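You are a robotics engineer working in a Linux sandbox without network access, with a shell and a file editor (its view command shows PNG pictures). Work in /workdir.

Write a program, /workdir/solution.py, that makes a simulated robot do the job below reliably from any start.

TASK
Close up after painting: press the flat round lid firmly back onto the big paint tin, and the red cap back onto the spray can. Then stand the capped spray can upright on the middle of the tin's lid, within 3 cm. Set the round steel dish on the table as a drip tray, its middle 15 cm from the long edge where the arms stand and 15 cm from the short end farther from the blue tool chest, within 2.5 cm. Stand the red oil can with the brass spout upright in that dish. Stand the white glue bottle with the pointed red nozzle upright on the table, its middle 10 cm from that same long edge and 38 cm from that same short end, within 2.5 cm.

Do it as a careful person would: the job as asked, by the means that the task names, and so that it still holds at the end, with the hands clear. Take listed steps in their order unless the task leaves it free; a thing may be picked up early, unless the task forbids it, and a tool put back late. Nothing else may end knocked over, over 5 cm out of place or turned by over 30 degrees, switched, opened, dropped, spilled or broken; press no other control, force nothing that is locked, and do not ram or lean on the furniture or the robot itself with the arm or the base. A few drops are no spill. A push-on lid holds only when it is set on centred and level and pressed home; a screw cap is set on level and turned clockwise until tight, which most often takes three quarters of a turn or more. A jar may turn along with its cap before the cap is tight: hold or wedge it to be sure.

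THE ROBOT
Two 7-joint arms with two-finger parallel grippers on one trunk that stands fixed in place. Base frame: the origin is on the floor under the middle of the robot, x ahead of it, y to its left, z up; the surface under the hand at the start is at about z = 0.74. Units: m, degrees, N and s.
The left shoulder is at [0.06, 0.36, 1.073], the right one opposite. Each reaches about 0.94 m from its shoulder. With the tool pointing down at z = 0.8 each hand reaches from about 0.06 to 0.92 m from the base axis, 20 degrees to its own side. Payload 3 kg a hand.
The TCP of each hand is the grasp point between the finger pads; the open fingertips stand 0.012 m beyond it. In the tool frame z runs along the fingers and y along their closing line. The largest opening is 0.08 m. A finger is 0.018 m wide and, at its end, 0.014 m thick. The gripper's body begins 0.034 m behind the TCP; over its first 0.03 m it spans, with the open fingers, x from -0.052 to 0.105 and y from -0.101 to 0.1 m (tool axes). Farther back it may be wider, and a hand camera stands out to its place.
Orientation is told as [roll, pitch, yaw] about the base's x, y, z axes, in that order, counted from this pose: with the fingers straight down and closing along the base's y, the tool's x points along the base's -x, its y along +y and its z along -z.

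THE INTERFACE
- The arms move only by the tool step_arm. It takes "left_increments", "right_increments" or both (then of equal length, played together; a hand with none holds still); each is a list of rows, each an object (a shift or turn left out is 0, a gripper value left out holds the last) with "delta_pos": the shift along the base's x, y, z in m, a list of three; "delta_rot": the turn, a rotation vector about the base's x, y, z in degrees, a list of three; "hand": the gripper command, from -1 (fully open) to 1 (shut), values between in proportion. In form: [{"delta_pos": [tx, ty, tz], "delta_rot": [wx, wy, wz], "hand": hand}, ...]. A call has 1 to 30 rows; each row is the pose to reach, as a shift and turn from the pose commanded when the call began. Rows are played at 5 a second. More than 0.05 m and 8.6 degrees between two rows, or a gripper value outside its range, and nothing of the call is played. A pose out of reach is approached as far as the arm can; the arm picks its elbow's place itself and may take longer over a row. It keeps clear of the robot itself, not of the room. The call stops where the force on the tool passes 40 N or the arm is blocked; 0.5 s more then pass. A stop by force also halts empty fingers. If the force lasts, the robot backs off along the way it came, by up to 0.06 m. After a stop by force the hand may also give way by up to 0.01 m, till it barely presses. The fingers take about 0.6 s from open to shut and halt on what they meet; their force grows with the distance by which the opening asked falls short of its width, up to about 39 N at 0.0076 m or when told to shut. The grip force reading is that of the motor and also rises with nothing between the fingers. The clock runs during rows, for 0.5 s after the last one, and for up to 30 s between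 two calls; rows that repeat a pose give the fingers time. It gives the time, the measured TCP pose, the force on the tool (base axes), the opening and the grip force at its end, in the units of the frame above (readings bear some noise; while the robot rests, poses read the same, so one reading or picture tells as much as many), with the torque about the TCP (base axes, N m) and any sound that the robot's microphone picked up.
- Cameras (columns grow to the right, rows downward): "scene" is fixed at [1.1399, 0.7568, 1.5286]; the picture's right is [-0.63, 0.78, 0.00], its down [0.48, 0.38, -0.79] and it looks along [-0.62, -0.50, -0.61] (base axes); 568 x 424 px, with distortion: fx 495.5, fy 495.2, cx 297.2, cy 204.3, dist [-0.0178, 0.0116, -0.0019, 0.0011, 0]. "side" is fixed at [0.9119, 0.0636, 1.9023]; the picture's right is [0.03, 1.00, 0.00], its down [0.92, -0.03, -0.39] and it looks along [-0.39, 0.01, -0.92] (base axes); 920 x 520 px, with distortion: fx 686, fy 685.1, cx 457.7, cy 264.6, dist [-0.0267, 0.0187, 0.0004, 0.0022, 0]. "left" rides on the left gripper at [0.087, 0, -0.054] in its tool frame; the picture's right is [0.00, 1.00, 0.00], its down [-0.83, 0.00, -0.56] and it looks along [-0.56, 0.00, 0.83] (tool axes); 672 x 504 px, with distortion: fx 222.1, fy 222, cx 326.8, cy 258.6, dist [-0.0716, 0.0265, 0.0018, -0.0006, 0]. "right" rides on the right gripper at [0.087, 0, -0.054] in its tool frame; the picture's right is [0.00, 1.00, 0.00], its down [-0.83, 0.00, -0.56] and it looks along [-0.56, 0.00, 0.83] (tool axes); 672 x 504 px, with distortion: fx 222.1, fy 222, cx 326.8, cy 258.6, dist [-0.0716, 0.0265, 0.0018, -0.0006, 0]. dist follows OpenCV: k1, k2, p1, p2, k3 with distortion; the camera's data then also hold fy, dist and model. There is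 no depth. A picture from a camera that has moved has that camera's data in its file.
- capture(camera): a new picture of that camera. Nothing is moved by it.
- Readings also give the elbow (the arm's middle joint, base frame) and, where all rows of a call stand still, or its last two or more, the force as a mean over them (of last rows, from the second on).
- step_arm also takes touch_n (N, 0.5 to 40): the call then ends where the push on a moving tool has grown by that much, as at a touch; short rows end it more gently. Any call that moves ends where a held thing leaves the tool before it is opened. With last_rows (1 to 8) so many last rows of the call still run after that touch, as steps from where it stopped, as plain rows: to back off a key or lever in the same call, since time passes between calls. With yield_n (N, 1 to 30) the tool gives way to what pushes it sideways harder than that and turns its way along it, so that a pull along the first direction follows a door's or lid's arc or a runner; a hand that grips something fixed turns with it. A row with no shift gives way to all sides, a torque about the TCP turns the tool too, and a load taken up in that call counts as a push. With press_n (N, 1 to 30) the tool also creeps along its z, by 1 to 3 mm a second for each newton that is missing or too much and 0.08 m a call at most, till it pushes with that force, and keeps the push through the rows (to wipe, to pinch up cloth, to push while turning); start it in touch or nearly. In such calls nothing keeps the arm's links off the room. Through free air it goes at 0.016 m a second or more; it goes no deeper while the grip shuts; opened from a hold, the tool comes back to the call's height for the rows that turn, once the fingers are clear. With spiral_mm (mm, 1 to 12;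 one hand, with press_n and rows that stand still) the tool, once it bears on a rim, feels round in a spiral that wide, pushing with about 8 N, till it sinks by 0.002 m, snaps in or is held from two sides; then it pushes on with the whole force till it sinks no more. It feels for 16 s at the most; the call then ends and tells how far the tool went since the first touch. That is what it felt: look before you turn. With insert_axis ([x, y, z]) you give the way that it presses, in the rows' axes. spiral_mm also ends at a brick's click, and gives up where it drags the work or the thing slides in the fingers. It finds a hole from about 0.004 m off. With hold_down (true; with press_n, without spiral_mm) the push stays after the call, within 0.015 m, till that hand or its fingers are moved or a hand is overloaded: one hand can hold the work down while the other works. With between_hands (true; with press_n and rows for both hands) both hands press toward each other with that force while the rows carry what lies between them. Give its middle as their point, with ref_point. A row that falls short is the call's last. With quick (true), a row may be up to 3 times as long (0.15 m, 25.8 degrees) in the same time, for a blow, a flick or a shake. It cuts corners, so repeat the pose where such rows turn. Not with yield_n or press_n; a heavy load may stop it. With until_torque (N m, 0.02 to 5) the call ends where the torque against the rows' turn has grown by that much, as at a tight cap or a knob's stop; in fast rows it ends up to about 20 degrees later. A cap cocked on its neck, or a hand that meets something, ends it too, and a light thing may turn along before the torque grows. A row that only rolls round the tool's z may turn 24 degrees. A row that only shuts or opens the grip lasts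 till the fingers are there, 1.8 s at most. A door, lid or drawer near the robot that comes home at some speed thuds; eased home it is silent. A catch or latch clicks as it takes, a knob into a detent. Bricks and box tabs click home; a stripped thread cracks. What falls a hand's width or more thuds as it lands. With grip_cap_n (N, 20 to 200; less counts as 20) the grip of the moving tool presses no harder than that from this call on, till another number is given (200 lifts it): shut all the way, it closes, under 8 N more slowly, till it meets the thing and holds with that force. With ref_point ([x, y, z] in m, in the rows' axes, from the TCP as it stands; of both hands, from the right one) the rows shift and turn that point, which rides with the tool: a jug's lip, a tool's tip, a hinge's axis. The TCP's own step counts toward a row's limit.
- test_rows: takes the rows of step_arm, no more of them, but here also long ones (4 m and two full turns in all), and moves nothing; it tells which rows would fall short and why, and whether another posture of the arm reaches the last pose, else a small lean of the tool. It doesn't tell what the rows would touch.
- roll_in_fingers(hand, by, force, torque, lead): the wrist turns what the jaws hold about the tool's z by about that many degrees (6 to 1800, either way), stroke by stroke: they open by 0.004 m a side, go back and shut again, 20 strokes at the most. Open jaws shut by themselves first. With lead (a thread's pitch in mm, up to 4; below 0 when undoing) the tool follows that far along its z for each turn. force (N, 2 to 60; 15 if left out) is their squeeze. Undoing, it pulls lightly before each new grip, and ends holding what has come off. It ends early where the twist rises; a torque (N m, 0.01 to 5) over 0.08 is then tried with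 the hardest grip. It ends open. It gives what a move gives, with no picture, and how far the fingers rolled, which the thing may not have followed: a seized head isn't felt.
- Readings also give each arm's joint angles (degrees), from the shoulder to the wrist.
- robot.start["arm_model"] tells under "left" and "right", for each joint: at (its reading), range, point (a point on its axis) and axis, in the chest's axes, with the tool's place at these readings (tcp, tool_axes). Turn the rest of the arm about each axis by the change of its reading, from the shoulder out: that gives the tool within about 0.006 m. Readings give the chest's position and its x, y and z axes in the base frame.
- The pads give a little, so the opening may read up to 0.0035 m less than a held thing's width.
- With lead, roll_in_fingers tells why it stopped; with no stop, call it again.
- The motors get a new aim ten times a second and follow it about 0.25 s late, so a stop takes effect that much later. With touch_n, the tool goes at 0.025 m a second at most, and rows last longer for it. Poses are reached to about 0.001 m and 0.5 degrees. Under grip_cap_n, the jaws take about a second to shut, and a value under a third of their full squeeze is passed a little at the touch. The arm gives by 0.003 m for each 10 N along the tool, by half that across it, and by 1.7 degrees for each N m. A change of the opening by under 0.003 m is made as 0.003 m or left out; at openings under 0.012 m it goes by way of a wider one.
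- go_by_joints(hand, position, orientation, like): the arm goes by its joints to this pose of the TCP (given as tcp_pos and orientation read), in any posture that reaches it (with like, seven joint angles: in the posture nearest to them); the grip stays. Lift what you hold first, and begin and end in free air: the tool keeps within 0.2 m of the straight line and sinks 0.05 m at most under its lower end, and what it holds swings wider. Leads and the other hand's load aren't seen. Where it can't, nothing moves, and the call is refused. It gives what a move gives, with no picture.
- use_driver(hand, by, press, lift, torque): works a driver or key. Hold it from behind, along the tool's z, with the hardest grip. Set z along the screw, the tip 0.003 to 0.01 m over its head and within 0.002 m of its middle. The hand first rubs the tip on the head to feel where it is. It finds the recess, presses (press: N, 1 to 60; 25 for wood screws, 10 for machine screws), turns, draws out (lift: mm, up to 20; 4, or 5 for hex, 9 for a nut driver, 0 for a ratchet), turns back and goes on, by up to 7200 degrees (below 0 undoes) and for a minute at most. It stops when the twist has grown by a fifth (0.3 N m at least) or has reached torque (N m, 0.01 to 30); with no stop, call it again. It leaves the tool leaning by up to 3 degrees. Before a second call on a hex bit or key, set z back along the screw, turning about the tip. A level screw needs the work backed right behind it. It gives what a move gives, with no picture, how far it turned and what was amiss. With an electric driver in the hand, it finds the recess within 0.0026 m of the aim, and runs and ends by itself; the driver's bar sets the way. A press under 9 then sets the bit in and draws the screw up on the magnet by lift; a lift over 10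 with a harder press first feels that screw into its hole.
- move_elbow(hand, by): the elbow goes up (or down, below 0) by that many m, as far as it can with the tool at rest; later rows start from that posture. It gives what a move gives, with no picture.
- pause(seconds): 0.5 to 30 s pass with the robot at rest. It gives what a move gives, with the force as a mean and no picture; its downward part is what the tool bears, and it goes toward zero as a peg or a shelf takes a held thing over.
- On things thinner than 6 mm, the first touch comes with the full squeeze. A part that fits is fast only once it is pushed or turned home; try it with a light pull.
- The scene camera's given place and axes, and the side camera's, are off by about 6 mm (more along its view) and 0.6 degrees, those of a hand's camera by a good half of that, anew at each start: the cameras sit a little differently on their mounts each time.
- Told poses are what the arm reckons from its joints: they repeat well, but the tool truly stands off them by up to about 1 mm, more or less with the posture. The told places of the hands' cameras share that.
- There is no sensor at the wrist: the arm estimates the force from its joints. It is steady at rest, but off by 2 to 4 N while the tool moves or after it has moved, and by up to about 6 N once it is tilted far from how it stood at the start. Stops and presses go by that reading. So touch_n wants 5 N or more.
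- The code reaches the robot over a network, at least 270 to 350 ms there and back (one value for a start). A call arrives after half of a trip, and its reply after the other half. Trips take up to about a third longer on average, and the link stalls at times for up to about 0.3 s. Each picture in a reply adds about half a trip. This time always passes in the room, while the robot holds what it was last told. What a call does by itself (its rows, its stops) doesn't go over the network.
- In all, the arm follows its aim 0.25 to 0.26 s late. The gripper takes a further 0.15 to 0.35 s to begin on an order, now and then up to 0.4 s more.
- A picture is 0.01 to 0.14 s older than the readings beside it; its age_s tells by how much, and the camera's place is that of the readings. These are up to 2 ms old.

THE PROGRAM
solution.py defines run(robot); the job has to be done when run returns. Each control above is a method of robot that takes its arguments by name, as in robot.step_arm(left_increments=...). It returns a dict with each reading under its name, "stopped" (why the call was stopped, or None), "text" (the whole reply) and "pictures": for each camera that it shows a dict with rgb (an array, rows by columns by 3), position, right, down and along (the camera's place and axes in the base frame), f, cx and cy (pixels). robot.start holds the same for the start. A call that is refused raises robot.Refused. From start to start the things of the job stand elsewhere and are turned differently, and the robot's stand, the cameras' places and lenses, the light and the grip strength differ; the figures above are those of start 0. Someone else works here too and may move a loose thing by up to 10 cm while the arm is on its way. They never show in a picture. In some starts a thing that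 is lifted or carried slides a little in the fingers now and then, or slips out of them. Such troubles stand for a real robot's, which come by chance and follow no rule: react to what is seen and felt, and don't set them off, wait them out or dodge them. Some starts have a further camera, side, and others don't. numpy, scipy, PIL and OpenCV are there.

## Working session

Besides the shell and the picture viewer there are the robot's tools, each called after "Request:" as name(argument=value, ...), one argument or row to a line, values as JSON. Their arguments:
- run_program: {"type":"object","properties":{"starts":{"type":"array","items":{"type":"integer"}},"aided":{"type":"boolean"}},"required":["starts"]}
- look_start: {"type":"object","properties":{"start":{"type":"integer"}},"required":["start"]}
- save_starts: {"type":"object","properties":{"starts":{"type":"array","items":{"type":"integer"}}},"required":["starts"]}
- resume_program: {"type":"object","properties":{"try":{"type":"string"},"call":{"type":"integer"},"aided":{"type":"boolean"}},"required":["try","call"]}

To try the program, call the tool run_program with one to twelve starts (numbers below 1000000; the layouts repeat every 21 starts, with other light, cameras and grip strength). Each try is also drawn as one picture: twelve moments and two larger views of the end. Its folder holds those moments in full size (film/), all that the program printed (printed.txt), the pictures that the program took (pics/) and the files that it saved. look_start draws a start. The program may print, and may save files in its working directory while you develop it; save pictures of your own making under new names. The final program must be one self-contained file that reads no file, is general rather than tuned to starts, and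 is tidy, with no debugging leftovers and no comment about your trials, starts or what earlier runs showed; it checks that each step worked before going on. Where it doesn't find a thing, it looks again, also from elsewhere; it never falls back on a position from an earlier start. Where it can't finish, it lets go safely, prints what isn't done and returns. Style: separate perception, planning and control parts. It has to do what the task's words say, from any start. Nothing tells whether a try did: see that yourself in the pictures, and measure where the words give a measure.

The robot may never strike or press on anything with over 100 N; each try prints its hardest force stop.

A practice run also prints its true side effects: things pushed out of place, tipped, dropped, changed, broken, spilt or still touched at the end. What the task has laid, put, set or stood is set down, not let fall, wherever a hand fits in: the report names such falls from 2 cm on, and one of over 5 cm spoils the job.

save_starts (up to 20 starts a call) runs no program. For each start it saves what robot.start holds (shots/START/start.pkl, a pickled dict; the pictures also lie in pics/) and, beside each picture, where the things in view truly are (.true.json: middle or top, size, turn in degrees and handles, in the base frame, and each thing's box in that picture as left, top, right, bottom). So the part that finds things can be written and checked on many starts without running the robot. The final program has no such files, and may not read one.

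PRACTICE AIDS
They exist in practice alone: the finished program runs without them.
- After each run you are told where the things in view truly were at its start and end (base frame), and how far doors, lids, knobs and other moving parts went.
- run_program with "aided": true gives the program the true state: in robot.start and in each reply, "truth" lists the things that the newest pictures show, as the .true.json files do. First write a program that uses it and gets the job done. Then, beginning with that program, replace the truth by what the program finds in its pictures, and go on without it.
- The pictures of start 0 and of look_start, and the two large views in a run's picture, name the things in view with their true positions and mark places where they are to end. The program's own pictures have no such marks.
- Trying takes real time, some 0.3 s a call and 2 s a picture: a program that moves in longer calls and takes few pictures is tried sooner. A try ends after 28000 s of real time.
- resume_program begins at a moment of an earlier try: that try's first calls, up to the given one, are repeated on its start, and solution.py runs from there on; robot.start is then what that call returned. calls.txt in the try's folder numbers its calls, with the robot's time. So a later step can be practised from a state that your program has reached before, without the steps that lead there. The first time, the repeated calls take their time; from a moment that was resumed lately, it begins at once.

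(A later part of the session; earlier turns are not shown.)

```bash
cd /workdir/dev; cat mk.sh; cat lidonly.py; grep -n "def seat_lid" -A75 src/e_job.py; wc -l src/*
```

```text
#!/bin/bash
# mk.sh [extra files...]: build solution.py
cd /workdir/dev; cat src/a_shapes.py src/b_see.py src/c_plan.py src/d_control.py src/e_job.py "$@" > ../solution.py; python3 -m pyflakes ../solution.py 2>/dev/null | head; python3 -c "exec(open('/workdir/solution.py').read())"; wc -l ../solution.py

STEPS={'lid':STEPS['lid']}
_bd=Arm.bear_down
def bd(self,force,seconds=0.8,slide=np.zeros(3),pace=CREEP):
    if force!=8: return _bd(self,force,seconds,slide,pace)
    down=-max(0,8-self.reading('ft_force')[2])*ARM_GIVE*UP
    say('touch',self.reading('ft_force'),down)
    self.follow([shifted(self.aim,down),shifted(self.aim,down+slide)],CREEP)
    say('slid',self.reading('ft_force'))
Arm.bear_down=bd
Job.inspect=lambda self:None
Job.give_up=lambda self:None
444:    def seat_lid(self, arm):
445-        """With shut fingers, slide the lid into its seat on the tin. Returns the pose over its middle."""
446-        for _ in range(6):
447-            seat = self.world.seat("lid")
448-            pose = self.fingertip_pose(arm, seat + LID_HEIGHT * UP, 0, ("lid", "tin"))
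449-            self.reach_for(arm, shifted(pose, 0.07 * UP), 0)
450-            self.watch(arm, "lid")
451-            slide = (seat - self.world.thing("lid").foot) * (1 - UP)
452-            if level_distance(seat, self.world.seat("lid")) > 0:
453-                continue
454-            if np.linalg.norm(slide) > TIN_RADIUS:
455-                raise Trouble("the lid is not on the tin")
456-            if np.linalg.norm(slide) < 0.0027 or self.link.heard("snap"):
457-                break
458-            inside_rim = shifted(pose, -0.063 * unit(slide))
459-            arm.move([shifted(inside_rim, 0.02 * UP), inside_rim])
460-            arm.feel(shifted(inside_rim, -0.02 * UP))
461-            arm.bear_down(8, 0.6, slide + 0.002 * unit(slide))
462-            self.world.note_standing(Thing("lid", seat))
463-            arm.shift(0.015 * UP)
464-        return pose
465-
466-    def press_lid(self, arm):
467-        pose = self.seat_lid(arm)
468-        arm.move(pose)
469-        arm.feel(shifted(pose, -0.02 * UP))
470-        arm.press_home((15, 25, 30, 33, 35, 37))
471-        arm.shift(HOVER * UP)
472-        if not self.link.heard("snap"):
473-            self.world.refresh(self.look_round(pose[:3]), ("tin", "lid"))
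474-            raise Trouble("the lid did not snap home")
475-        self.world.join("closed tin", "tin", "lid")
476-
477-
478-def run(robot):
479-    job = Job(robot)
480-    try:
481-        job.do()
482-    except Exception as trouble:  # Whatever ends the job, the hands are to be emptied safely.
483-        print(f"Trouble: {trouble}")
484-    job.give_up()
485-    for name in job.undone():
486-        print(f"Not done: {STEPS[name]}.")
  184 src/a_shapes.py
  599 src/b_see.py
  467 src/c_plan.py
  198 src/d_control.py
  486 src/e_job.py
 1934 total
```

```bash
cd /workdir/dev; cat src/d_control.py src/e_job.py
```

```text
# ======================================================================================
# Control
# ======================================================================================

MAX_ROWS = 30
BRISK, STEADY, GENTLE, CREEP = 0.045, 0.028, 0.012, 0.002  # metres a row
TOUCH_N = 6.0
ARM_GIVE = np.array([0.0002, 0.0002, 0.0004])  # metres a newton


class Slipped(Trouble):
    """What the hand held has left it."""


class Hindered(Trouble):
    """A hand was stopped in what should be free air."""


class FellShort(Hindered):
    """The arm could not follow its path any farther."""


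class Link:
    """The line to the robot: keeps the latest readings, and what was heard."""

    def __init__(self, robot):
        self.robot = robot
        self.readings = robot.start
        self.sounds = []

    def call(self, control, **arguments):
        try:
            reply = getattr(self.robot, control)(**arguments)
        except self.robot.Refused as refusal:
            raise Trouble(f"{control} was refused: {refusal}") from refusal
        if "left_tcp_pos" in reply:
            self.readings = reply
        self.sounds += [line for line in reply["text"].splitlines() if line.startswith("heard")]
        return reply

    def heard(self, sound):
        return sum(sound in line for line in self.sounds)

    def picture(self, camera):
        return self.call("capture", camera=camera)["pictures"][camera]


def eased_shares(length, pace):
    """Shares of a path for successive rows: none longer than pace, and shorter ones at both ends."""
    for count in itertools.count(1):
        rank = np.arange(1, count + 1)
        steps = np.minimum(pace, 0.011 * np.minimum(rank, rank[::-1]) - 0.004)
        if steps.sum() >= length:
            return np.cumsum(steps) / steps.sum()


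class Arm:
    """Moves one hand, and keeps track of its commanded pose and of what it holds."""

    def __init__(self, link, hand):
        self.link, self.hand = link, hand
        self.load = None
        self.aim = np.zeros(6)
        self.aim = self.pose

    def reading(self, name):
        return np.array(self.link.readings[f"{self.hand}_{name}"])

    @property
    def gap(self):
        return float(self.reading("finger_gap"))

    @property
    def pose(self):
        """The measured pose, with its yaw counted on from the commanded one."""
        turn = Rotation.from_euler("xyz", self.reading("orientation"), degrees=True).as_matrix()
        return pose_of(self.reading("tcp_pos"), turn @ TOOL_DOWN, self.aim[5])

    def rows(self, poses, gap=None):
        turns = Rotation.from_matrix(tool_axes(poses) @ tool_axes(self.aim).T).as_rotvec(degrees=True)
        grip = {} if gap is None else {"hand": float(np.clip(1 - 2 * gap / FULL_GAP, -1, 1))}
        return [{"delta_pos": (pose - self.aim)[:3].tolist(), "delta_rot": turn.tolist(), **grip}
                for pose, turn in zip(poses, turns)]

    def settle(self, poses, reply, yielded=False):
        """Note where a call has left the commanded pose."""
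        self.aim = poses[len(poses) // 2]
        miss = np.abs(self.pose - poses[-1])
        astray = reply["stopped"] or yielded or miss[:3].max() > 0.004 or miss[3:].max() > 2
        self.aim = self.pose if astray else poses[-1]

    def play(self, poses, gap=None, **options):
        """One call. Returns why it was stopped, or None."""
        reply = self.link.call("step_arm", **{f"{self.hand}_increments": self.rows(poses, gap)}, **options)
        self.settle(poses, reply, "press_n" in options)
        if self.load and "held thing left" in (reply["stopped"] or ""):
            raise Slipped(f"the {self.load.name} left the {self.hand} hand")
        if self.load and self.link.heard("pop"):
            raise Trouble("a cap was heard to pop off")
        return reply["stopped"]

    def follow(self, waypoints, pace, gap=None, **options):
        """Go along the waypoints in as few calls as will do. Returns why it was stopped, or None."""
        path = np.vstack([self.aim, waypoints])
        length = path_length(path)[-1]
        turn = np.abs(np.diff(path[:, 3:], axis=0)).sum()
        calls = 1
        while len(eased_shares(length / calls, pace)) > MAX_ROWS or min(turn, length / calls / SWEEP) >= 170:
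            calls += 1
        for call in range(calls):
            poses = spread(path, (call + eased_shares(length / calls, pace)) / calls)
            stopped = self.play(poses, gap, **options)
            if stopped:
                return stopped
            self.check_arrival(poses[-1], 0.03)
        return None

    def check_arrival(self, goal, tolerance):
        if pose_distance(self.aim, goal) > tolerance:
            raise FellShort(f"the {self.hand} hand fell short of {np.round(goal[:3], 2)}")

    def move(self, waypoints, pace=None, gap=None):
        """Go through free air; being stopped or falling short is trouble."""
        path = np.vstack([self.aim, waypoints])
        stopped = self.follow(waypoints, pace or (STEADY if self.load else BRISK), gap)
        if not stopped and pose_distance(self.aim, path[-1]) > 0.003:
            stopped = self.follow(path[-1], GENTLE)
        if stopped:
            self.back_off(path)
            raise Hindered(stopped)
        self.check_arrival(path[-1], 0.015)

    def back_off(self, path):
        """Go some way back along the path on which the hand was stopped."""
        trail = spread(path, np.linspace(0, 1, 200))
        trail = trail[np.argmin([pose_distance(pose, self.aim) for pose in trail])::-1]
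        self.follow(trail[path_length(trail) < 0.08], GENTLE)

    def shift(self, by, pace=None, gap=None):
        self.move(shifted(self.aim, by), pace, gap)

    def feel(self, goal, pace=CREEP, force=TOUCH_N):
        """Go toward goal until something is touched. Returns whether something was."""
        return bool(self.follow(goal, pace, touch_n=force))

    def set_gap(self, gap):
        self.play(np.array([self.aim]), gap)

    def release(self, gap):
        self.load = None
        self.set_gap(gap)

    def bear_down(self, force, seconds=0.8, slide=np.zeros(3), pace=CREEP):
        """Push straight down with this force, and then slide on while still pushing."""
        shares = np.zeros(round(seconds * 5))
        if slide.any():
            shares = np.r_[shares, eased_shares(np.linalg.norm(slide), pace), 1.0]
        start = self.aim
        for first in range(0, len(shares), MAX_ROWS):
            poses = np.array([shifted(start, share * slide) for share in shares[first:first + MAX_ROWS]])
            if self.play(at_height(poses, self.aim[2]), press_n=force, insert_axis=[0, 0, -1]):
                break

    def press_home(self, forces):
        """From a touch, push straight down with each force in turn until a snap is heard; then ease off."""
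        rest, total, snaps = self.reading("ft_force") * (1 - UP), np.zeros(3), self.link.heard("snap")
        for force in forces:
            step = (self.reading("ft_force") - rest - force * UP) * ARM_GIVE
            shares = np.r_[eased_shares(np.linalg.norm(step), CREEP), 1.0]
            rows = [{"delta_pos": (share * step).tolist()} for share in shares]
            stopped = self.link.call("step_arm", **{f"{self.hand}_increments": rows})["stopped"]
            total = np.zeros(3) if stopped else total + step
            if stopped:
                self.aim = self.pose
            if stopped or self.link.heard("snap") > snaps:
                break
        self.aim = shifted(self.aim, total)

    def take_posture(self, pose, joints):
        """Go by the joints to this pose, with the joints as near to these as may be."""
        orientation = Rotation.from_matrix(tool_axes(pose) @ TOOL_DOWN).as_euler("xyz", degrees=True)
        self.settle([pose], self.link.call("go_by_joints", hand=self.hand, position=pose[:3].tolist(),
                                           orientation=orientation.tolist(), like=joints.tolist()))


def move_together(link, goals):
    """Move several empty hands at once, each straight to its pose."""
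    paths = {arm: np.array([arm.aim, goal]) for arm, goal in goals.items()}
    shares = eased_shares(max(path_length(path)[-1] for path in paths.values()), BRISK)
    for part in np.array_split(shares, -(-len(shares) // 20)):
        poses = {arm: spread(path, part) for arm, path in paths.items()}
        reply = link.call("step_arm", **{f"{arm.hand}_increments": arm.rows(poses[arm]) for arm in poses})
        for arm in poses:
            arm.settle(poses[arm], reply)
        if reply["stopped"]:
            raise Hindered(reply["stopped"])


# ======================================================================================
# The job
# ======================================================================================

# The steps in their order, by the thing that each one moves.
STEPS = {
    "lid": "press the lid onto the paint tin",
    "cap": "press the cap onto the spray can",
    "capped can": "stand the capped spray can on the tin's lid",
    "dish": "set the dish in its place",
    "oil": "stand the oil can in the dish",
    "glue": "stand the glue bottle in its place",
}
CLOSED_BY = {"lid": "closed tin", "cap": "capped can"}
TABLE_PLACES = {"dish": (0.15, 0.15), "glue": (0.10, 0.38)}
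NEAR_ENOUGH = {"capped can": 0.02, "dish": 0.016, "oil": 0.022, "glue": 0.016}
MAX_ATTEMPTS, MAX_HINDRANCES = 8, 4
HOVER = 0.08
# How high over its support a thing is held while the cameras check both.
CHECK_HEIGHT = {"can": 0.07, "closed tin": 0.04, "dish": 0.055, "table": 0.03}

PARK = {"left": np.array([0.43, 0.76, 1.14, 0, 0, -35]), "right": np.array([0.43, -0.76, 1.14, 0, 0, 45])}
# Pairs of poses, left and right, from which the hands' cameras see the table from all sides.
SURVEY = np.array([((0.46, 0.25, 1.09, 0, 20, 0), (0.42, -0.30, 1.06, 0, 20, 0)),
                   ((0.68, 0.24, 1.09, 0, -5, 40), (0.62, -0.34, 1.06, 0, 0, 55)),
                   ((0.66, 0.46, 1.09, 0, 10, -25), (0.64, -0.08, 1.08, 0, 5, 0)),
                   ((0.52, 0.48, 1.06, 0, 0, -75), (0.48, -0.02, 1.08, 0, 10, -55))])


def needed_for(name):
    """The things that a step works on: the one it moves, and the one that it goes on."""
    return {name, SEATS[name][0]} if name in SEATS else {name}


class Job:
    """Takes the steps in their order, checks each one, and takes again whatever has not worked."""

    def __init__(self, robot):
        self.link = Link(robot)
        self.world = World()
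        self.planner = Planner(robot.start, self.world)
        self.arms = {hand: Arm(self.link, hand) for hand in HANDS}
        self.cameras = {name: Camera() for name in (*HANDS, *robot.start["pictures"])}
        self.fixed_cameras = [name for name in self.cameras if name not in HANDS]
        self.grip = None
        self.fallen, self.abandoned = set(), set()
        self.hindrances = 0

    # ---- The order of work ----

    def do(self):
        self.survey()
        attempts = dict.fromkeys(STEPS, 0)
        for _ in range(3):
            while name := next((name for name in self.workable() if attempts[name] < MAX_ATTEMPTS), None):
                attempts[name] += 1
                self.attempt(self.take_step, name)
            if self.attempt(self.inspect) and not self.workable():
                return

    def attempt(self, action, *arguments):
        try:
            self.find_lost_things()
            action(*arguments)
            return True
        except Trouble as trouble:
            print(f"Trouble: {trouble}")
            self.hindrances += isinstance(trouble, Hindered)
            with contextlib.suppress(Trouble):
                self.recover(trouble)
        if self.hindrances >= MAX_HINDRANCES:
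            raise Trouble("the arms keep being stopped on their way")
        return False

    def goal(self, name):
        if name in TABLE_PLACES:
            return Goal(self.world.table.place(*TABLE_PLACES[name]))
        return Goal(self.world.seat(name), SEATS[name][0], self.goal("glue").foot if name == "oil" else None)

    def is_done(self, name):
        things = self.world.things
        if name in CLOSED_BY:
            return CLOSED_BY[name] in self.world.obstacles
        if not needed_for(name) <= things.keys() or name in self.fallen or self.holder(name):
            return False
        return things[name].tilt < 5 and np.linalg.norm(things[name].foot - self.goal(name).foot) < NEAR_ENOUGH[name]

    def undone(self):
        return [name for name in STEPS if not self.is_done(name)]

    def workable(self):
        """The steps not done whose things have not been given up for lost."""
        return [name for name in self.undone() if not needed_for(name) & self.abandoned]

    def holder(self, name):
        return next((arm for arm in self.arms.values() if arm.load and arm.load.name == name), None)

    def take_step(self, name):
        if not self.holder(name):
            self.empty_hands()
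        if name == "lid":
            self.close_tin()
        elif name == "cap":
            self.cap_can()
        elif not self.is_done(name):
            self.leave(self.bring(name, lambda: self.goal(name)))

    def inspect(self):
        """Take the hands clear and see that everything is still where it was left."""
        self.empty_hands()
        self.park()
        self.world.refresh(self.look(*self.cameras), list(self.world.things))

    def recover(self, trouble):
        """Bring what is known about the hands' loads up to date after trouble."""
        if self.link.heard("pop"):
            self.note_pop()
        for arm in self.arms.values():
            if arm.load and (isinstance(trouble, Slipped) or not self.grip.holds(arm.gap)):
                self.note_fall(arm)
        if isinstance(trouble, Hindered):
            self.empty_hands()
            self.park()

    def note_fall(self, arm):
        self.world.note_standing(arm.load.carried_to(arm.pose))
        self.world.lose(arm.load.name)
        self.fallen.add(arm.load.name)
        arm.release(self.grip.opening)
        arm.shift(0.05 * UP)
        self.link.call("pause", seconds=2)
        if self.link.heard("pop"):
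            self.note_pop()

    def note_pop(self):
        """The cap has come off the can; a hand that held them may still hold one of the two."""
        self.link.sounds.clear()
        arm = self.holder("capped can")
        if arm:
            self.world.note_standing(arm.load.carried_to(arm.pose))
        self.world.split("capped can", "can", "cap")
        if arm:
            name, height = ("cap", CAN_SHOULDER) if np.linalg.norm(arm.load.foot) > CAN_SHOULDER else ("can", 0)
            arm.load = Thing(name, arm.load.point(0, height), arm.load.axes)
            self.world.believe(arm.load.carried_to(arm.pose))

    # ---- Looking ----

    def look(self, *cameras):
        robot = np.vstack([self.planner.arms[hand].body_balls(np.radians(arm.reading("joint angles")), arm.gap)
                           for hand, arm in self.arms.items()])
< truncated lines 350-366 >
...:
        """Look with this arm's camera and the fixed ones, and bring what is known up to date.

        It is trouble if a thing in focus is gone. Returns whether the arm's load was measured.
        """
        views = self.look(*([arm.hand] if arm else []), *self.fixed_cameras)
        held = arm.load.name if arm and arm.load else None
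        if held:
            self.world.believe(arm.load.carried_to(arm.pose))
        measured = held in focus and self.world.refresh_held(views, held, arm.pose)
        if measured:
            arm.load = self.world.things[held].relative_to(arm.pose)
        self.world.refresh(views, focus, held)
        return measured

    def look_round(self, place):
        """Views of a place from several sides, taken with the nearest free hand."""
        arm = min((arm for arm in self.arms.values() if not arm.load),
                  key=lambda arm: level_distance(place, self.planner.arms[arm.hand].shoulder))
        views = []
        for pose in self.planner.lookouts(arm.hand, place):
            with contextlib.suppress(NoWay):
                self.reach_for(arm, pose, FULL_GAP)
                views += self.look(arm.hand)
        self.park()
        return views + self.look(*self.fixed_cameras)

    def find_lost_things(self):
        """Look from where the hands are, then from all round; a quick look or a wide search must be surer."""
        for name in sorted(self.world.lost.keys() - self.abandoned, key=lambda name: (name in SEATS, name)):
            place = self.world.lost[name].foot
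            nearest = min(HANDS, key=lambda hand: level_distance(self.arms[hand].aim, place))
            if not self.world.seek(self.look(nearest, *self.fixed_cameras), name, 0.25, 1.2):
                self.empty_hands()
                views = self.look_round(place)
                if not (self.world.seek(views, name, 0.25, 1.0) or self.world.seek(views, name, 0.75, 1.3)):
                    print(f"The {name} is nowhere to be seen.")
                    self.abandoned.add(name)

    # ---- Getting about ----

    def park(self, but=None):
        for hand, arm in self.arms.items():
            if arm is not but and level_distance(arm.aim, PARK[hand]) > 0.02:
                self.go(arm, PARK[hand])

    def go(self, arm, pose, gap=None, ignore=(), may_unwind=True):
        """Take a clear route to the pose; an arm that runs into its joints' ends is unwound and goes on."""
        try:
            arm.move(self.planner.route(arm.hand, arm.aim, pose, max(arm.gap, gap or 0), arm.load, ignore), gap=gap)
        except FellShort:
            if not may_unwind:
                raise
            free = self.planner.unwinding(arm.hand, arm.aim, arm.reading("joint angles"), arm.gap, arm.load)
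            arm.take_posture(free, self.planner.arms[arm.hand].posture(free))
            self.go(arm, pose, gap, ignore, may_unwind=False)

    def travel(self, arm, pose, gap=None, ignore=()):
        self.park(but=arm)
        self.go(arm, pose, gap, ignore)

    def reach_for(self, arm, pose, gap):
        """Take an empty hand to a new place of work, in the posture that the planner reckons with."""
        kinematics = self.planner.arms[arm.hand]
        if np.abs(arm.reading("joint angles") - kinematics.posture(pose))[:3].max() > 35:
            self.travel(arm, kinematics.ready_pose(pose), gap)
            with contextlib.suppress(Trouble):
                arm.take_posture(arm.aim, kinematics.posture(arm.aim))
        self.travel(arm, pose, gap)

    # ---- Picking up and setting down ----

    def close_on(self, arm, thing, grip):
        arm.set_gap(0)
        if not grip.holds(arm.gap):
            gap = arm.gap
            arm.set_gap(grip.opening)
            raise Trouble(f"the fingers shut to {1000 * gap:.0f} mm, which is no hold on the {thing.name}")
        arm.load, self.grip = thing.relative_to(arm.pose), grip

    def pick(self, name, goal):
        """Take hold of a thing in a way that suits its goal. Returns the arm."""
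        for _ in range(4):
            transfer = self.planner.transfer(self.world.thing(name), goal())
            if transfer is None:
                self.make_room(name, goal())
                raise Trouble(f"no hand has room to move the {name}")
            arm, planned = self.arms[transfer.hand], transfer.grip.pose
            self.reach_for(arm, shifted(planned, HOVER * UP), transfer.grip.opening)
            self.watch(arm, name)
            thing = self.world.thing(name)
            grip = min(grips_on(thing), key=lambda grip: pose_distance(grip.pose, planned))
            if pose_distance(grip.pose, planned) < 0.025 and level_distance(grip.pose, planned) < 0.008:
                arm.move([shifted(grip.pose, rise * UP) for rise in (HOVER, HOVER / 2)], STEADY)
                self.watch(arm, name)
                if level_distance(self.world.thing(name).foot, thing.foot) < 0.006:
                    self.grasp(arm, thing, grip)
                    return arm
        raise Trouble(f"the {name} does not stay in one place")

    def grasp(self, arm, thing, grip):
        try:
            if arm.feel(grip.pose, 0.005) and pose_distance(arm.aim, grip.pose) > 0.008:
                arm.shift(HOVER / 2 * UP)
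                raise Trouble(f"the hand met something on its way down to the {thing.name}")
            self.close_on(arm, thing, grip)
        except Trouble:
            self.planner.failed_grips.append(grip)
            raise

    def bring(self, name, goal):
        """Carry a thing to its goal, which may move meanwhile, and lower it till it rests. Returns the arm."""
        arm = self.holder(name) or self.pick(name, goal)
        hover = CHECK_HEIGHT[goal().support]
        for _ in range(4):
            cost, planned = self.planner.best_place(arm.hand, arm.aim, arm.load, self.grip.opening, goal())
            if not np.isfinite(cost):
                self.set_aside(name)
                raise Trouble(f"the {arm.hand} hand has no room to set the {name} down")
            self.travel(arm, shifted(planned, hover * UP))
            undone = self.undone()
            doubt = 0.015 if self.watch(arm, name, goal().support) else 0.04
            if self.undone() != undone:
                raise Trouble("something that was in its place has been moved")
            place = placing(planned, arm.load, goal().foot)
            if level_distance(place, planned) < 0.015:
                break
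        else:
            raise Trouble(f"the place for the {name} keeps changing")
        arm.move(shifted(place, hover * UP), GENTLE)
        if not arm.feel(shifted(place, -0.015 * UP), 0.003) or arm.aim[2] > place[2] + doubt:
            arm.move(shifted(place, hover * UP), GENTLE)
            raise Trouble(f"the {name} did not come to rest at the height of its place")
        return arm

    def let_go(self, arm):
        """Open the fingers on a thing that stands, and draw the hand up."""
        thing = arm.load.carried_to(arm.pose)
        self.world.note_standing(thing)
        self.fallen.discard(thing.name)
        arm.release(self.grip.opening)
        arm.shift(HOVER * UP, STEADY)

    def leave(self, arm):
        name = arm.load.name
        self.let_go(arm)
        self.watch(arm, name)

    def spare_goal(self, name, *keep_free):
        keep_free = [*keep_free, *(self.goal(name).foot for name in TABLE_PLACES)]
        return self.planner.spare_place(self.world.thing(name), keep_free)

    def set_aside(self, name):
        spare = self.spare_goal(name)
        self.leave(self.bring(name, lambda: spare))

    def make_room(self, name, goal):
        """Move a thing that can't be taken to its goal to a roomier place, or what is in its way; else look again."""
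        thing = self.world.thing(name)
        for mover in filter(None, (self.planner.in_the_way(thing, goal), thing)):
            spare = self.spare_goal(mover.name, goal.foot, mover.foot)
            if self.planner.transfer(mover, spare):
                self.leave(self.bring(mover.name, lambda: spare))
                return
        self.world.refresh(self.look_round(thing.foot), [name])

    def empty_hands(self):
        for arm in self.arms.values():
            if arm.load and arm.load.name == "lid":
                self.lay_lid(arm, self.grip.pose)
            elif arm.load:
                self.set_aside(arm.load.name)

    def give_up(self):
        """Set down whatever is still held, if need be on what is right below it, and take the hands clear."""
        with contextlib.suppress(Trouble):
            self.empty_hands()
        for arm in self.arms.values():
            if arm.load:
                height = arm.load.carried_to(arm.aim).foot[2] - TABLE_Z
                with contextlib.suppress(Trouble):
                    if arm.feel(shifted(arm.aim, -(height + 0.02) * UP), 0.005):
                        self.let_go(arm)
        with contextlib.suppress(Trouble):
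            self.park()

    # ---- The cap ----

    def cap_can(self):
        if self.world.thing("can").tilt > 5:
            self.empty_hands()
            self.set_aside("can")
        arm = self.bring("cap", lambda: self.goal("cap"))
        self.link.sounds.clear()
        for force in (22, 30):
            if not self.link.heard("snap"):
                arm.bear_down(force, 1.6)
        if not self.link.heard("snap"):
            arm.shift(0.06 * UP, GENTLE)
            raise Trouble("the cap did not snap on")
        self.let_go(arm)
        self.world.join("capped can", "can", "cap")

    # ---- The lid ----

    def close_tin(self):
        """The lid is too flat to grip where it lies: slide it over the table's edge and pinch it there."""
        arm = self.arms["left" if self.world.table.along[1] > 0 else "right"]
        if not arm.load and level_distance(self.world.thing("lid").foot, self.world.seat("lid")) > TIN_RADIUS:
            self.drag_lid(arm)
            self.pinch_lid(arm)
        if arm.load:
            self.carry_lid(arm)
        self.press_lid(arm)

    def fingertip_pose(self, arm, place, gap, ignore):
        """A pose with the fingertips just over a place."""
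        poses = np.array([np.r_[place + 0.024 * UP, 0, -lean, yaw] for yaw in YAWS for lean in (0, 10, 20, 30, 42)])
        return self.planner.best_pose(arm.hand, poses, gap, -poses[:, 4] / 15, ignore)

    def drag_lid(self, arm):
        gap, ignore = 0.04, ("lid", "table")
        pose = self.fingertip_pose(arm, self.world.thing("lid").foot, gap, ignore)
        self.reach_for(arm, shifted(pose, HOVER * UP), gap)
        path = None
        for _ in range(8):
            self.watch(arm, "lid")
            lid, table = self.world.thing("lid"), self.world.table
            near = path is not None and level_distance(lid.foot, path[-1]) < 0.04
            path = path[-1:] if near else self.planner.lid_ledge(arm.hand, lid)
            slide = (path[0] - lid.foot) * (1 - UP)
            if len(path) == 1 and abs(slide @ table.inward) < 0.005 and abs(slide @ table.along) < 0.03:
                return
            lead = min(0.03, 0.1 * np.linalg.norm(slide)) * unit(slide) + 0.01 * table.inward
            pose = self.fingertip_pose(arm, lid.foot + lead, gap, ignore)
            self.travel(arm, pose, gap, ("lid",))
            arm.feel(shifted(pose, -0.016 * UP), 0.003)
            arm.bear_down(10, 0.6, slide + 0.15 * (slide @ table.along) * table.along, GENTLE)
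            self.world.note_standing(Thing("lid", lid.foot + 0.9 * slide))
            arm.shift(0.09 * UP)
        raise Trouble("the lid did not slide to the table's edge")

    def pinch_lid(self, arm):
        lid = self.world.thing("lid")
        pinch = self.planner.best_pose(arm.hand, self.planner.lid_pinches(arm.hand, lid.foot), 0.03,
                                       np.array([0, 0, 0.2]), ("lid", "table"), (0, 0.1, 0.2))
        ahead = tool_axes(pinch)[:, 2]
        self.travel(arm, shifted(pinch, -0.055 * ahead), 0.03)
        self.watch(None)
        if level_distance(self.world.thing("lid").foot, lid.foot) > 0.01:
            raise Trouble("the lid has been moved")
        arm.move(shifted(pinch, -0.026 * ahead), GENTLE)
        arm.feel(pinch, 0.005)
        try:
            self.close_on(arm, lid, Grip(pinch, 0.025, LID_HEIGHT))
        except Trouble:
            arm.shift(-0.055 * ahead, GENTLE)
            raise

    def carry_lid(self, arm):
        for _ in range(4):
            self.travel(arm, shifted(self.planner.lid_laying(arm.hand, arm.load), 0.03 * UP))
            tin = self.world.thing("tin")
            self.watch(arm)
            if self.world.thing("tin") is tin:
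                self.link.sounds.clear()
                return self.lay_lid(arm, shifted(arm.aim, -0.03 * UP))
        raise Trouble("the tin does not stay in one place")

    def lay_lid(self, arm, pose):
        self.travel(arm, shifted(pose, 0.008 * UP))
        arm.feel(shifted(pose, 0.0005 * UP))
        self.world.note_standing(arm.load.carried_to(arm.pose))
        arm.release(self.grip.opening)
        arm.shift(-0.035 * tool_axes(pose)[:, 2], GENTLE)

    def seat_lid(self, arm):
        """With shut fingers, slide the lid into its seat on the tin. Returns the pose over its middle."""
        for _ in range(6):
            seat = self.world.seat("lid")
            pose = self.fingertip_pose(arm, seat + LID_HEIGHT * UP, 0, ("lid", "tin"))
            self.reach_for(arm, shifted(pose, 0.07 * UP), 0)
            self.watch(arm, "lid")
            slide = (seat - self.world.thing("lid").foot) * (1 - UP)
            if level_distance(seat, self.world.seat("lid")) > 0:
                continue
            if np.linalg.norm(slide) > TIN_RADIUS:
                raise Trouble("the lid is not on the tin")
            if np.linalg.norm(slide) < 0.0027 or self.link.heard("snap"):
                break
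            inside_rim = shifted(pose, -0.063 * unit(slide))
            arm.move([shifted(inside_rim, 0.02 * UP), inside_rim])
            arm.feel(shifted(inside_rim, -0.02 * UP))
            arm.bear_down(8, 0.6, slide + 0.002 * unit(slide))
            self.world.note_standing(Thing("lid", seat))
            arm.shift(0.015 * UP)
        return pose

    def press_lid(self, arm):
        pose = self.seat_lid(arm)
        arm.move(pose)
        arm.feel(shifted(pose, -0.02 * UP))
        arm.press_home((15, 25, 30, 33, 35, 37))
        arm.shift(HOVER * UP)
        if not self.link.heard("snap"):
            self.world.refresh(self.look_round(pose[:3]), ("tin", "lid"))
            raise Trouble("the lid did not snap home")
        self.world.join("closed tin", "tin", "lid")


def run(robot):
    job = Job(robot)
    try:
        job.do()
    except Exception as trouble:  # Whatever ends the job, the hands are to be emptied safely.
        print(f"Trouble: {trouble}")
    job.give_up()
    for name in job.undone():
        print(f"Not done: {STEPS[name]}.")
```

```bash
cd /workdir/dev; cat src/a_shapes.py; cat spy.py; cat ed.py
```

```text
"""Close up after painting.

The file has five parts: the shapes of the things, perception, planning, control, and the job
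that ties them together. Lengths are in metres and angles in degrees, in the robot's base frame.

A tool pose is six numbers: x, y, z, a lean (rotation vector about x and y) away from pointing
straight down, and a yaw that follows the lean. A thing that is carried with a constant lean
therefore stays upright.
"""
import contextlib
import functools
import itertools
from dataclasses import dataclass, field, replace

import cv2
import numpy as np
from scipy import ndimage
from scipy.optimize import least_squares
from scipy.spatial.transform import Rotation

# ======================================================================================
# Shapes
# ======================================================================================

TABLE_Z = 0.74
UP = np.array([0.0, 0.0, 1.0])
TOOL_DOWN = np.diag([-1.0, 1.0, -1.0])
HANDS = ("left", "right")
FINGERTIP = 0.012
FULL_GAP = 0.08

TIN_RADIUS, TIN_HEIGHT = 0.074, 0.157
LID_RADIUS, LID_HEIGHT = 0.0735, 0.0035
CAP_RADIUS, CAP_HEIGHT = 0.033, 0.051
CAN_RADIUS, CAN_SHOULDER = 0.033, 0.148
DISH_RADIUS, DISH_HEIGHT, DISH_FLOOR = 0.075, 0.042, 0.014

# Each thing as a stack of drums on its axis: (radius, from height, to height).
DRUMS = {
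    "tin": [(TIN_RADIUS, 0.0, TIN_HEIGHT)],
    "lid": [(LID_RADIUS, 0.0, LID_HEIGHT)],
    "closed tin": [(TIN_RADIUS, 0.0, TIN_HEIGHT + LID_HEIGHT)],
    "cap": [(CAP_RADIUS, 0.0, CAP_HEIGHT)],
    "can": [(CAN_RADIUS, 0.0, 0.155), (0.017, 0.155, 0.179)],
    "capped can": [(CAN_RADIUS, 0.0, CAN_SHOULDER + CAP_HEIGHT)],
    "dish": [(DISH_RADIUS, 0.0, DISH_HEIGHT)],
    "oil": [(0.039, 0.0, 0.075), (0.03, 0.075, 0.09), (0.02, 0.09, 0.113)],
    "glue": [(0.033, 0.0, 0.11), (0.024, 0.11, 0.125), (0.0145, 0.125, 0.15), (0.006, 0.15, 0.175)],
}
# The oil can's thin parts, as (distance toward the spout's tip, height).
SPOUT = np.array([(0, 0.13), (0.006, 0.143), (0.019, 0.159), (0.04, 0.174), (0.075, 0.183), (0.115, 0.182)])
HANDLE = np.array([(-0.019, 0.104), (-0.055, 0.1), (-0.063, 0.088), (-0.063, 0.028), (-0.039, 0.016)])
LEVER = np.array([(0, 0.122), (-0.03, 0.128), (-0.062, 0.115)])
# What the task puts on what: the support, the height of the seat on it, and the seat's radius.
SEATS = {
    "lid": ("tin", TIN_HEIGHT - 0.001, 0.07),
    "cap": ("can", CAN_SHOULDER, 0.01),
    "capped can": ("closed tin", TIN_HEIGHT + LID_HEIGHT, 0.07),
    "oil": ("dish", DISH_FLOOR, 0.03),
}


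class Trouble(Exception):
    """A step did not go as planned; the message says what was seen or felt."""


def unit(vector):
    return vector / np.maximum(np.linalg.norm(vector, axis=-1, keepdims=True), 1e-12)


def heading(degrees):
    """The level unit vector at this angle from the base's x."""
    angle = np.radians(degrees)
    return np.stack([np.cos(angle), np.sin(angle), np.zeros_like(angle)], axis=-1)


def bearing(vector):
    return np.degrees(np.arctan2(vector[..., 1], vector[..., 0]))


def level_distance(a, b):
    return np.linalg.norm(a[..., :2] - b[..., :2], axis=-1)


def turned(rotation_vector):
    return Rotation.from_rotvec(rotation_vector, degrees=True).as_matrix()


def all_round(step):
    """Turns about z, step degrees apart, all the way round."""
    return turned(np.outer(np.arange(0, 360, step), UP))


def tool_axes(pose):
    """The tool's axes, as columns, for one pose or for rows of poses."""
    angles = np.asarray(pose, float)[..., 3:]
    return turned(angles * UP) @ turned(angles * (1 - UP)) @ TOOL_DOWN


def pose_of(position, axes, near_yaw):
    """The inverse of tool_axes; of the yaws a full turn apart, the one nearest to near_yaw."""
    turn = Rotation.from_matrix(axes @ TOOL_DOWN)
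    _, _, z, w = turn.as_quat()
    yaw = near_yaw + (2 * np.degrees(np.arctan2(z, w)) - near_yaw + 180) % 360 - 180
    lean = (Rotation.from_euler("z", -yaw, degrees=True) * turn).as_rotvec(degrees=True)
    return np.r_[position, lean[:2], yaw]


def shifted(pose, shift):
    return pose + np.r_[shift, 0.0, 0.0, 0.0]


def swung(pose, pivot, rotation_vector):
    turn = turned(rotation_vector)
    return pose_of(pivot + turn @ (pose[:3] - pivot), turn @ tool_axes(pose), pose[5])


def at_height(place, z):
    place = np.array(place, float)
    place[..., 2] = z
    return place


def radius_of(name):
    return DRUMS[name][0][0]


@dataclass(frozen=True, eq=False)
class Thing:
    """Where a thing is: the middle of its foot, and its axes (x toward a spout, z along its axis)."""
    name: str
    foot: np.ndarray
    axes: np.ndarray = field(default_factory=lambda: np.eye(3))

    @property
    def axis(self):
        return self.axes[:, 2]

    @property
    def tilt(self):
        return float(np.degrees(np.arccos(np.clip(self.axes[2, 2], -1, 1))))

    @property
    def righting(self):
        """The rotation vector that stands the thing upright."""
        return unit(np.cross(self.axis, UP)) * self.tilt

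    def point(self, ahead, height):
        return self.foot + np.multiply.outer(ahead, self.axes[:, 0]) + np.multiply.outer(height, self.axis)

    def rods(self):
        """The thing as cylinders: (one end, the other end, radius)."""
        rods = [(self.point(0, low), self.point(0, high), radius) for radius, low, high in DRUMS[self.name]]
        if self.name == "oil":
            for line, radius in ((SPOUT, 0.005), (HANDLE, 0.007), (LEVER, 0.007)):
                ends = self.point(*line.T)
                rods += [(a, b, radius) for a, b in zip(ends, ends[1:])]
        return rods

    def relative_to(self, pose):
        """The thing in the frame of a tool at this pose."""
        axes = tool_axes(pose)
        return Thing(self.name, (self.foot - pose[:3]) @ axes, axes.T @ self.axes)

    def carried_to(self, pose):
        """The inverse of relative_to."""
        axes = tool_axes(pose)
        return Thing(self.name, pose[:3] + axes @ self.foot, axes @ self.axes)


@dataclass(frozen=True, eq=False)
class Table:
    """The corner that the task measures from, and the ways in from the long edge and the short end."""
    corner: np.ndarray
    inward: np.ndarray
    along: np.ndarray

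    def place(self, from_edge, from_end):
        return self.corner + np.multiply.outer(from_edge, self.inward) + np.multiply.outer(from_end, self.along)

    def measure(self, points):
        return (points - self.corner) @ self.inward, (points - self.corner) @ self.along




# ---------------- development harness (not part of the final program)
import pickle, time, traceback, sys, builtins
NAMES={'paint tin':'tin','spray can':'can','steel parts dish':'dish','oil can':'oil','glue bottle':'glue'}
OUT=open('say.txt','w'); LOG=[]; TRUE={}
def true_things(reply):
    out={}
    for t in reply.get('truth') or []:
        n=NAMES.get(t['name'])
        if t['name']=='lid': n='lid' if t['size'][0]>0.09 else 'cap'
        if t['name']=='table front strip': n='strip'
        if n: out[n]=t
    return out
def where():
    f=sys._getframe(2); names=[]
    while f:
        if isinstance(f.f_locals.get('self'),Job) and f.f_code.co_name not in('do','attempt','take_step','<listcomp>','look','watch','w'): names.append(f.f_code.co_name)
        f=f.f_back
    return '/'.join(names[::-1])
def say(*a): builtins.print(f"[{len(LOG)} {JOB.link.readings['clock']}]",*a,file=OUT,flush=True)
def print(*a): builtins.print(len(LOG),*a); say('***',*a)
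class Spy:
    def __init__(s,robot):
        s.r=robot; s.start=dict(robot.start); s.Refused=robot.Refused; TRUE.update(true_things(robot.start))
        if NO_SIDE(robot): s.start['pictures']={k:v for k,v in s.start['pictures'].items() if k!='side'}
    def __getattr__(s,name):
        def f(**kw):
            rep=getattr(s.r,name)(**kw)
            new=true_things(rep); TRUE.update(new)
            LOG.append(dict(n=len(LOG)+1,name=name,tag=where(),kw=kw,rep={k:v for k,v in rep.items() if k not in('pictures','truth')},truth=dict(TRUE),fresh=list(new),
                pics={k:{a:b for a,b in v.items() if a!='rgb'} for k,v in rep.get('pictures',{}).items()},
                belief={n:(t.foot,t.axes) for n,t in JOB.world.things.items()},lost={n:t.foot for n,t in JOB.world.lost.items()},aim={h:a.aim for h,a in JOB.arms.items()},
                load={h:(a.load.name,a.load.foot,a.load.axes) for h,a in JOB.arms.items() if a.load}))
            h=[l for l in rep['text'].splitlines() if l.startswith('heard')]
            if h or name in('move_elbow','go_by_joints'): say('   ',name,where(),h,*([rep[kw['hand']+'_joint angles'],'from',JOB.link.readings[kw['hand']+'_joint angles']] if 'hand' in kw else []))
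            return rep
        return f
def NO_SIDE(robot): return False
_adopt=World.adopt
def adopt(self,options,*a,**k):
    name=options[0][0].name; old=self.things.get(name); r=_adopt(self,options,*a,**k); t=self.things.get(name)
    say(where(),name,r,[round(float(o[1]),2) for o in options],*([t.foot,f'tilt {t.tilt:.0f}'] if t else []),*([ 'd',np.round(1000*(t.foot-old.foot),1)] if old else []))
    return r
World.adopt=adopt
_refresh=World.refresh
def refresh(self,views,focus,held=None):
    say(where(),'SIGHT',{n:tuple(round(float(x),2) for x in self.rate(views,self.things[n])) for n in focus if n in self.things and n!=held})
    return _refresh(self,views,focus,held)
World.refresh=refresh
_init=Job.__init__
def init(self,robot):
    global JOB; JOB=self; _init(self,robot)
Job.__init__=init
_do=Job.do
def do(self):
    try: _do(self)
    except Exception:
        print(traceback.format_exc()); raise
Job.do=do
_run=run
def run(robot):
    np.set_printoptions(precision=4,suppress=True,linewidth=200)
    try: _run(Spy(robot))
    except Exception: print(traceback.format_exc())
    finally:
        w=JOB.world; say('end')
        pickle.dump(dict(log=LOG,start={k:v for k,v in robot.start.items() if k!='pictures'},cams={k:(c.whites,c.offset) for k,c in JOB.cameras.items()},
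            table=w.table and (w.table.corner,w.table.inward,w.table.along),clutter=None if w.clutter is None else w.clutter.astype(np.float16),belief={n:(t.foot,t.axes) for n,t in w.things.items()}),open('log.pkl','wb'))
class F:
    def __init__(s,n):
        import glob; s.p=glob.glob(f'/workdir/dev/src/{n}_*.py')[0]; s.s=open(s.p).read()
    def __enter__(s): return s
    def __exit__(s,t,*a):
        if t is None: open(s.p,'w').write(s.s)
    def sub(s,a,b,many=False):
        assert a in s.s,a
        assert many or s.s.count(a)==1,('twice',a)
        s.s=s.s.replace(a,b)
    def cut(s,a,b,new):
        i=s.s.index(a); j=s.s.index(b,i+1) if b else len(s.s); s.s=s.s[:i]+new+s.s[j:]
```

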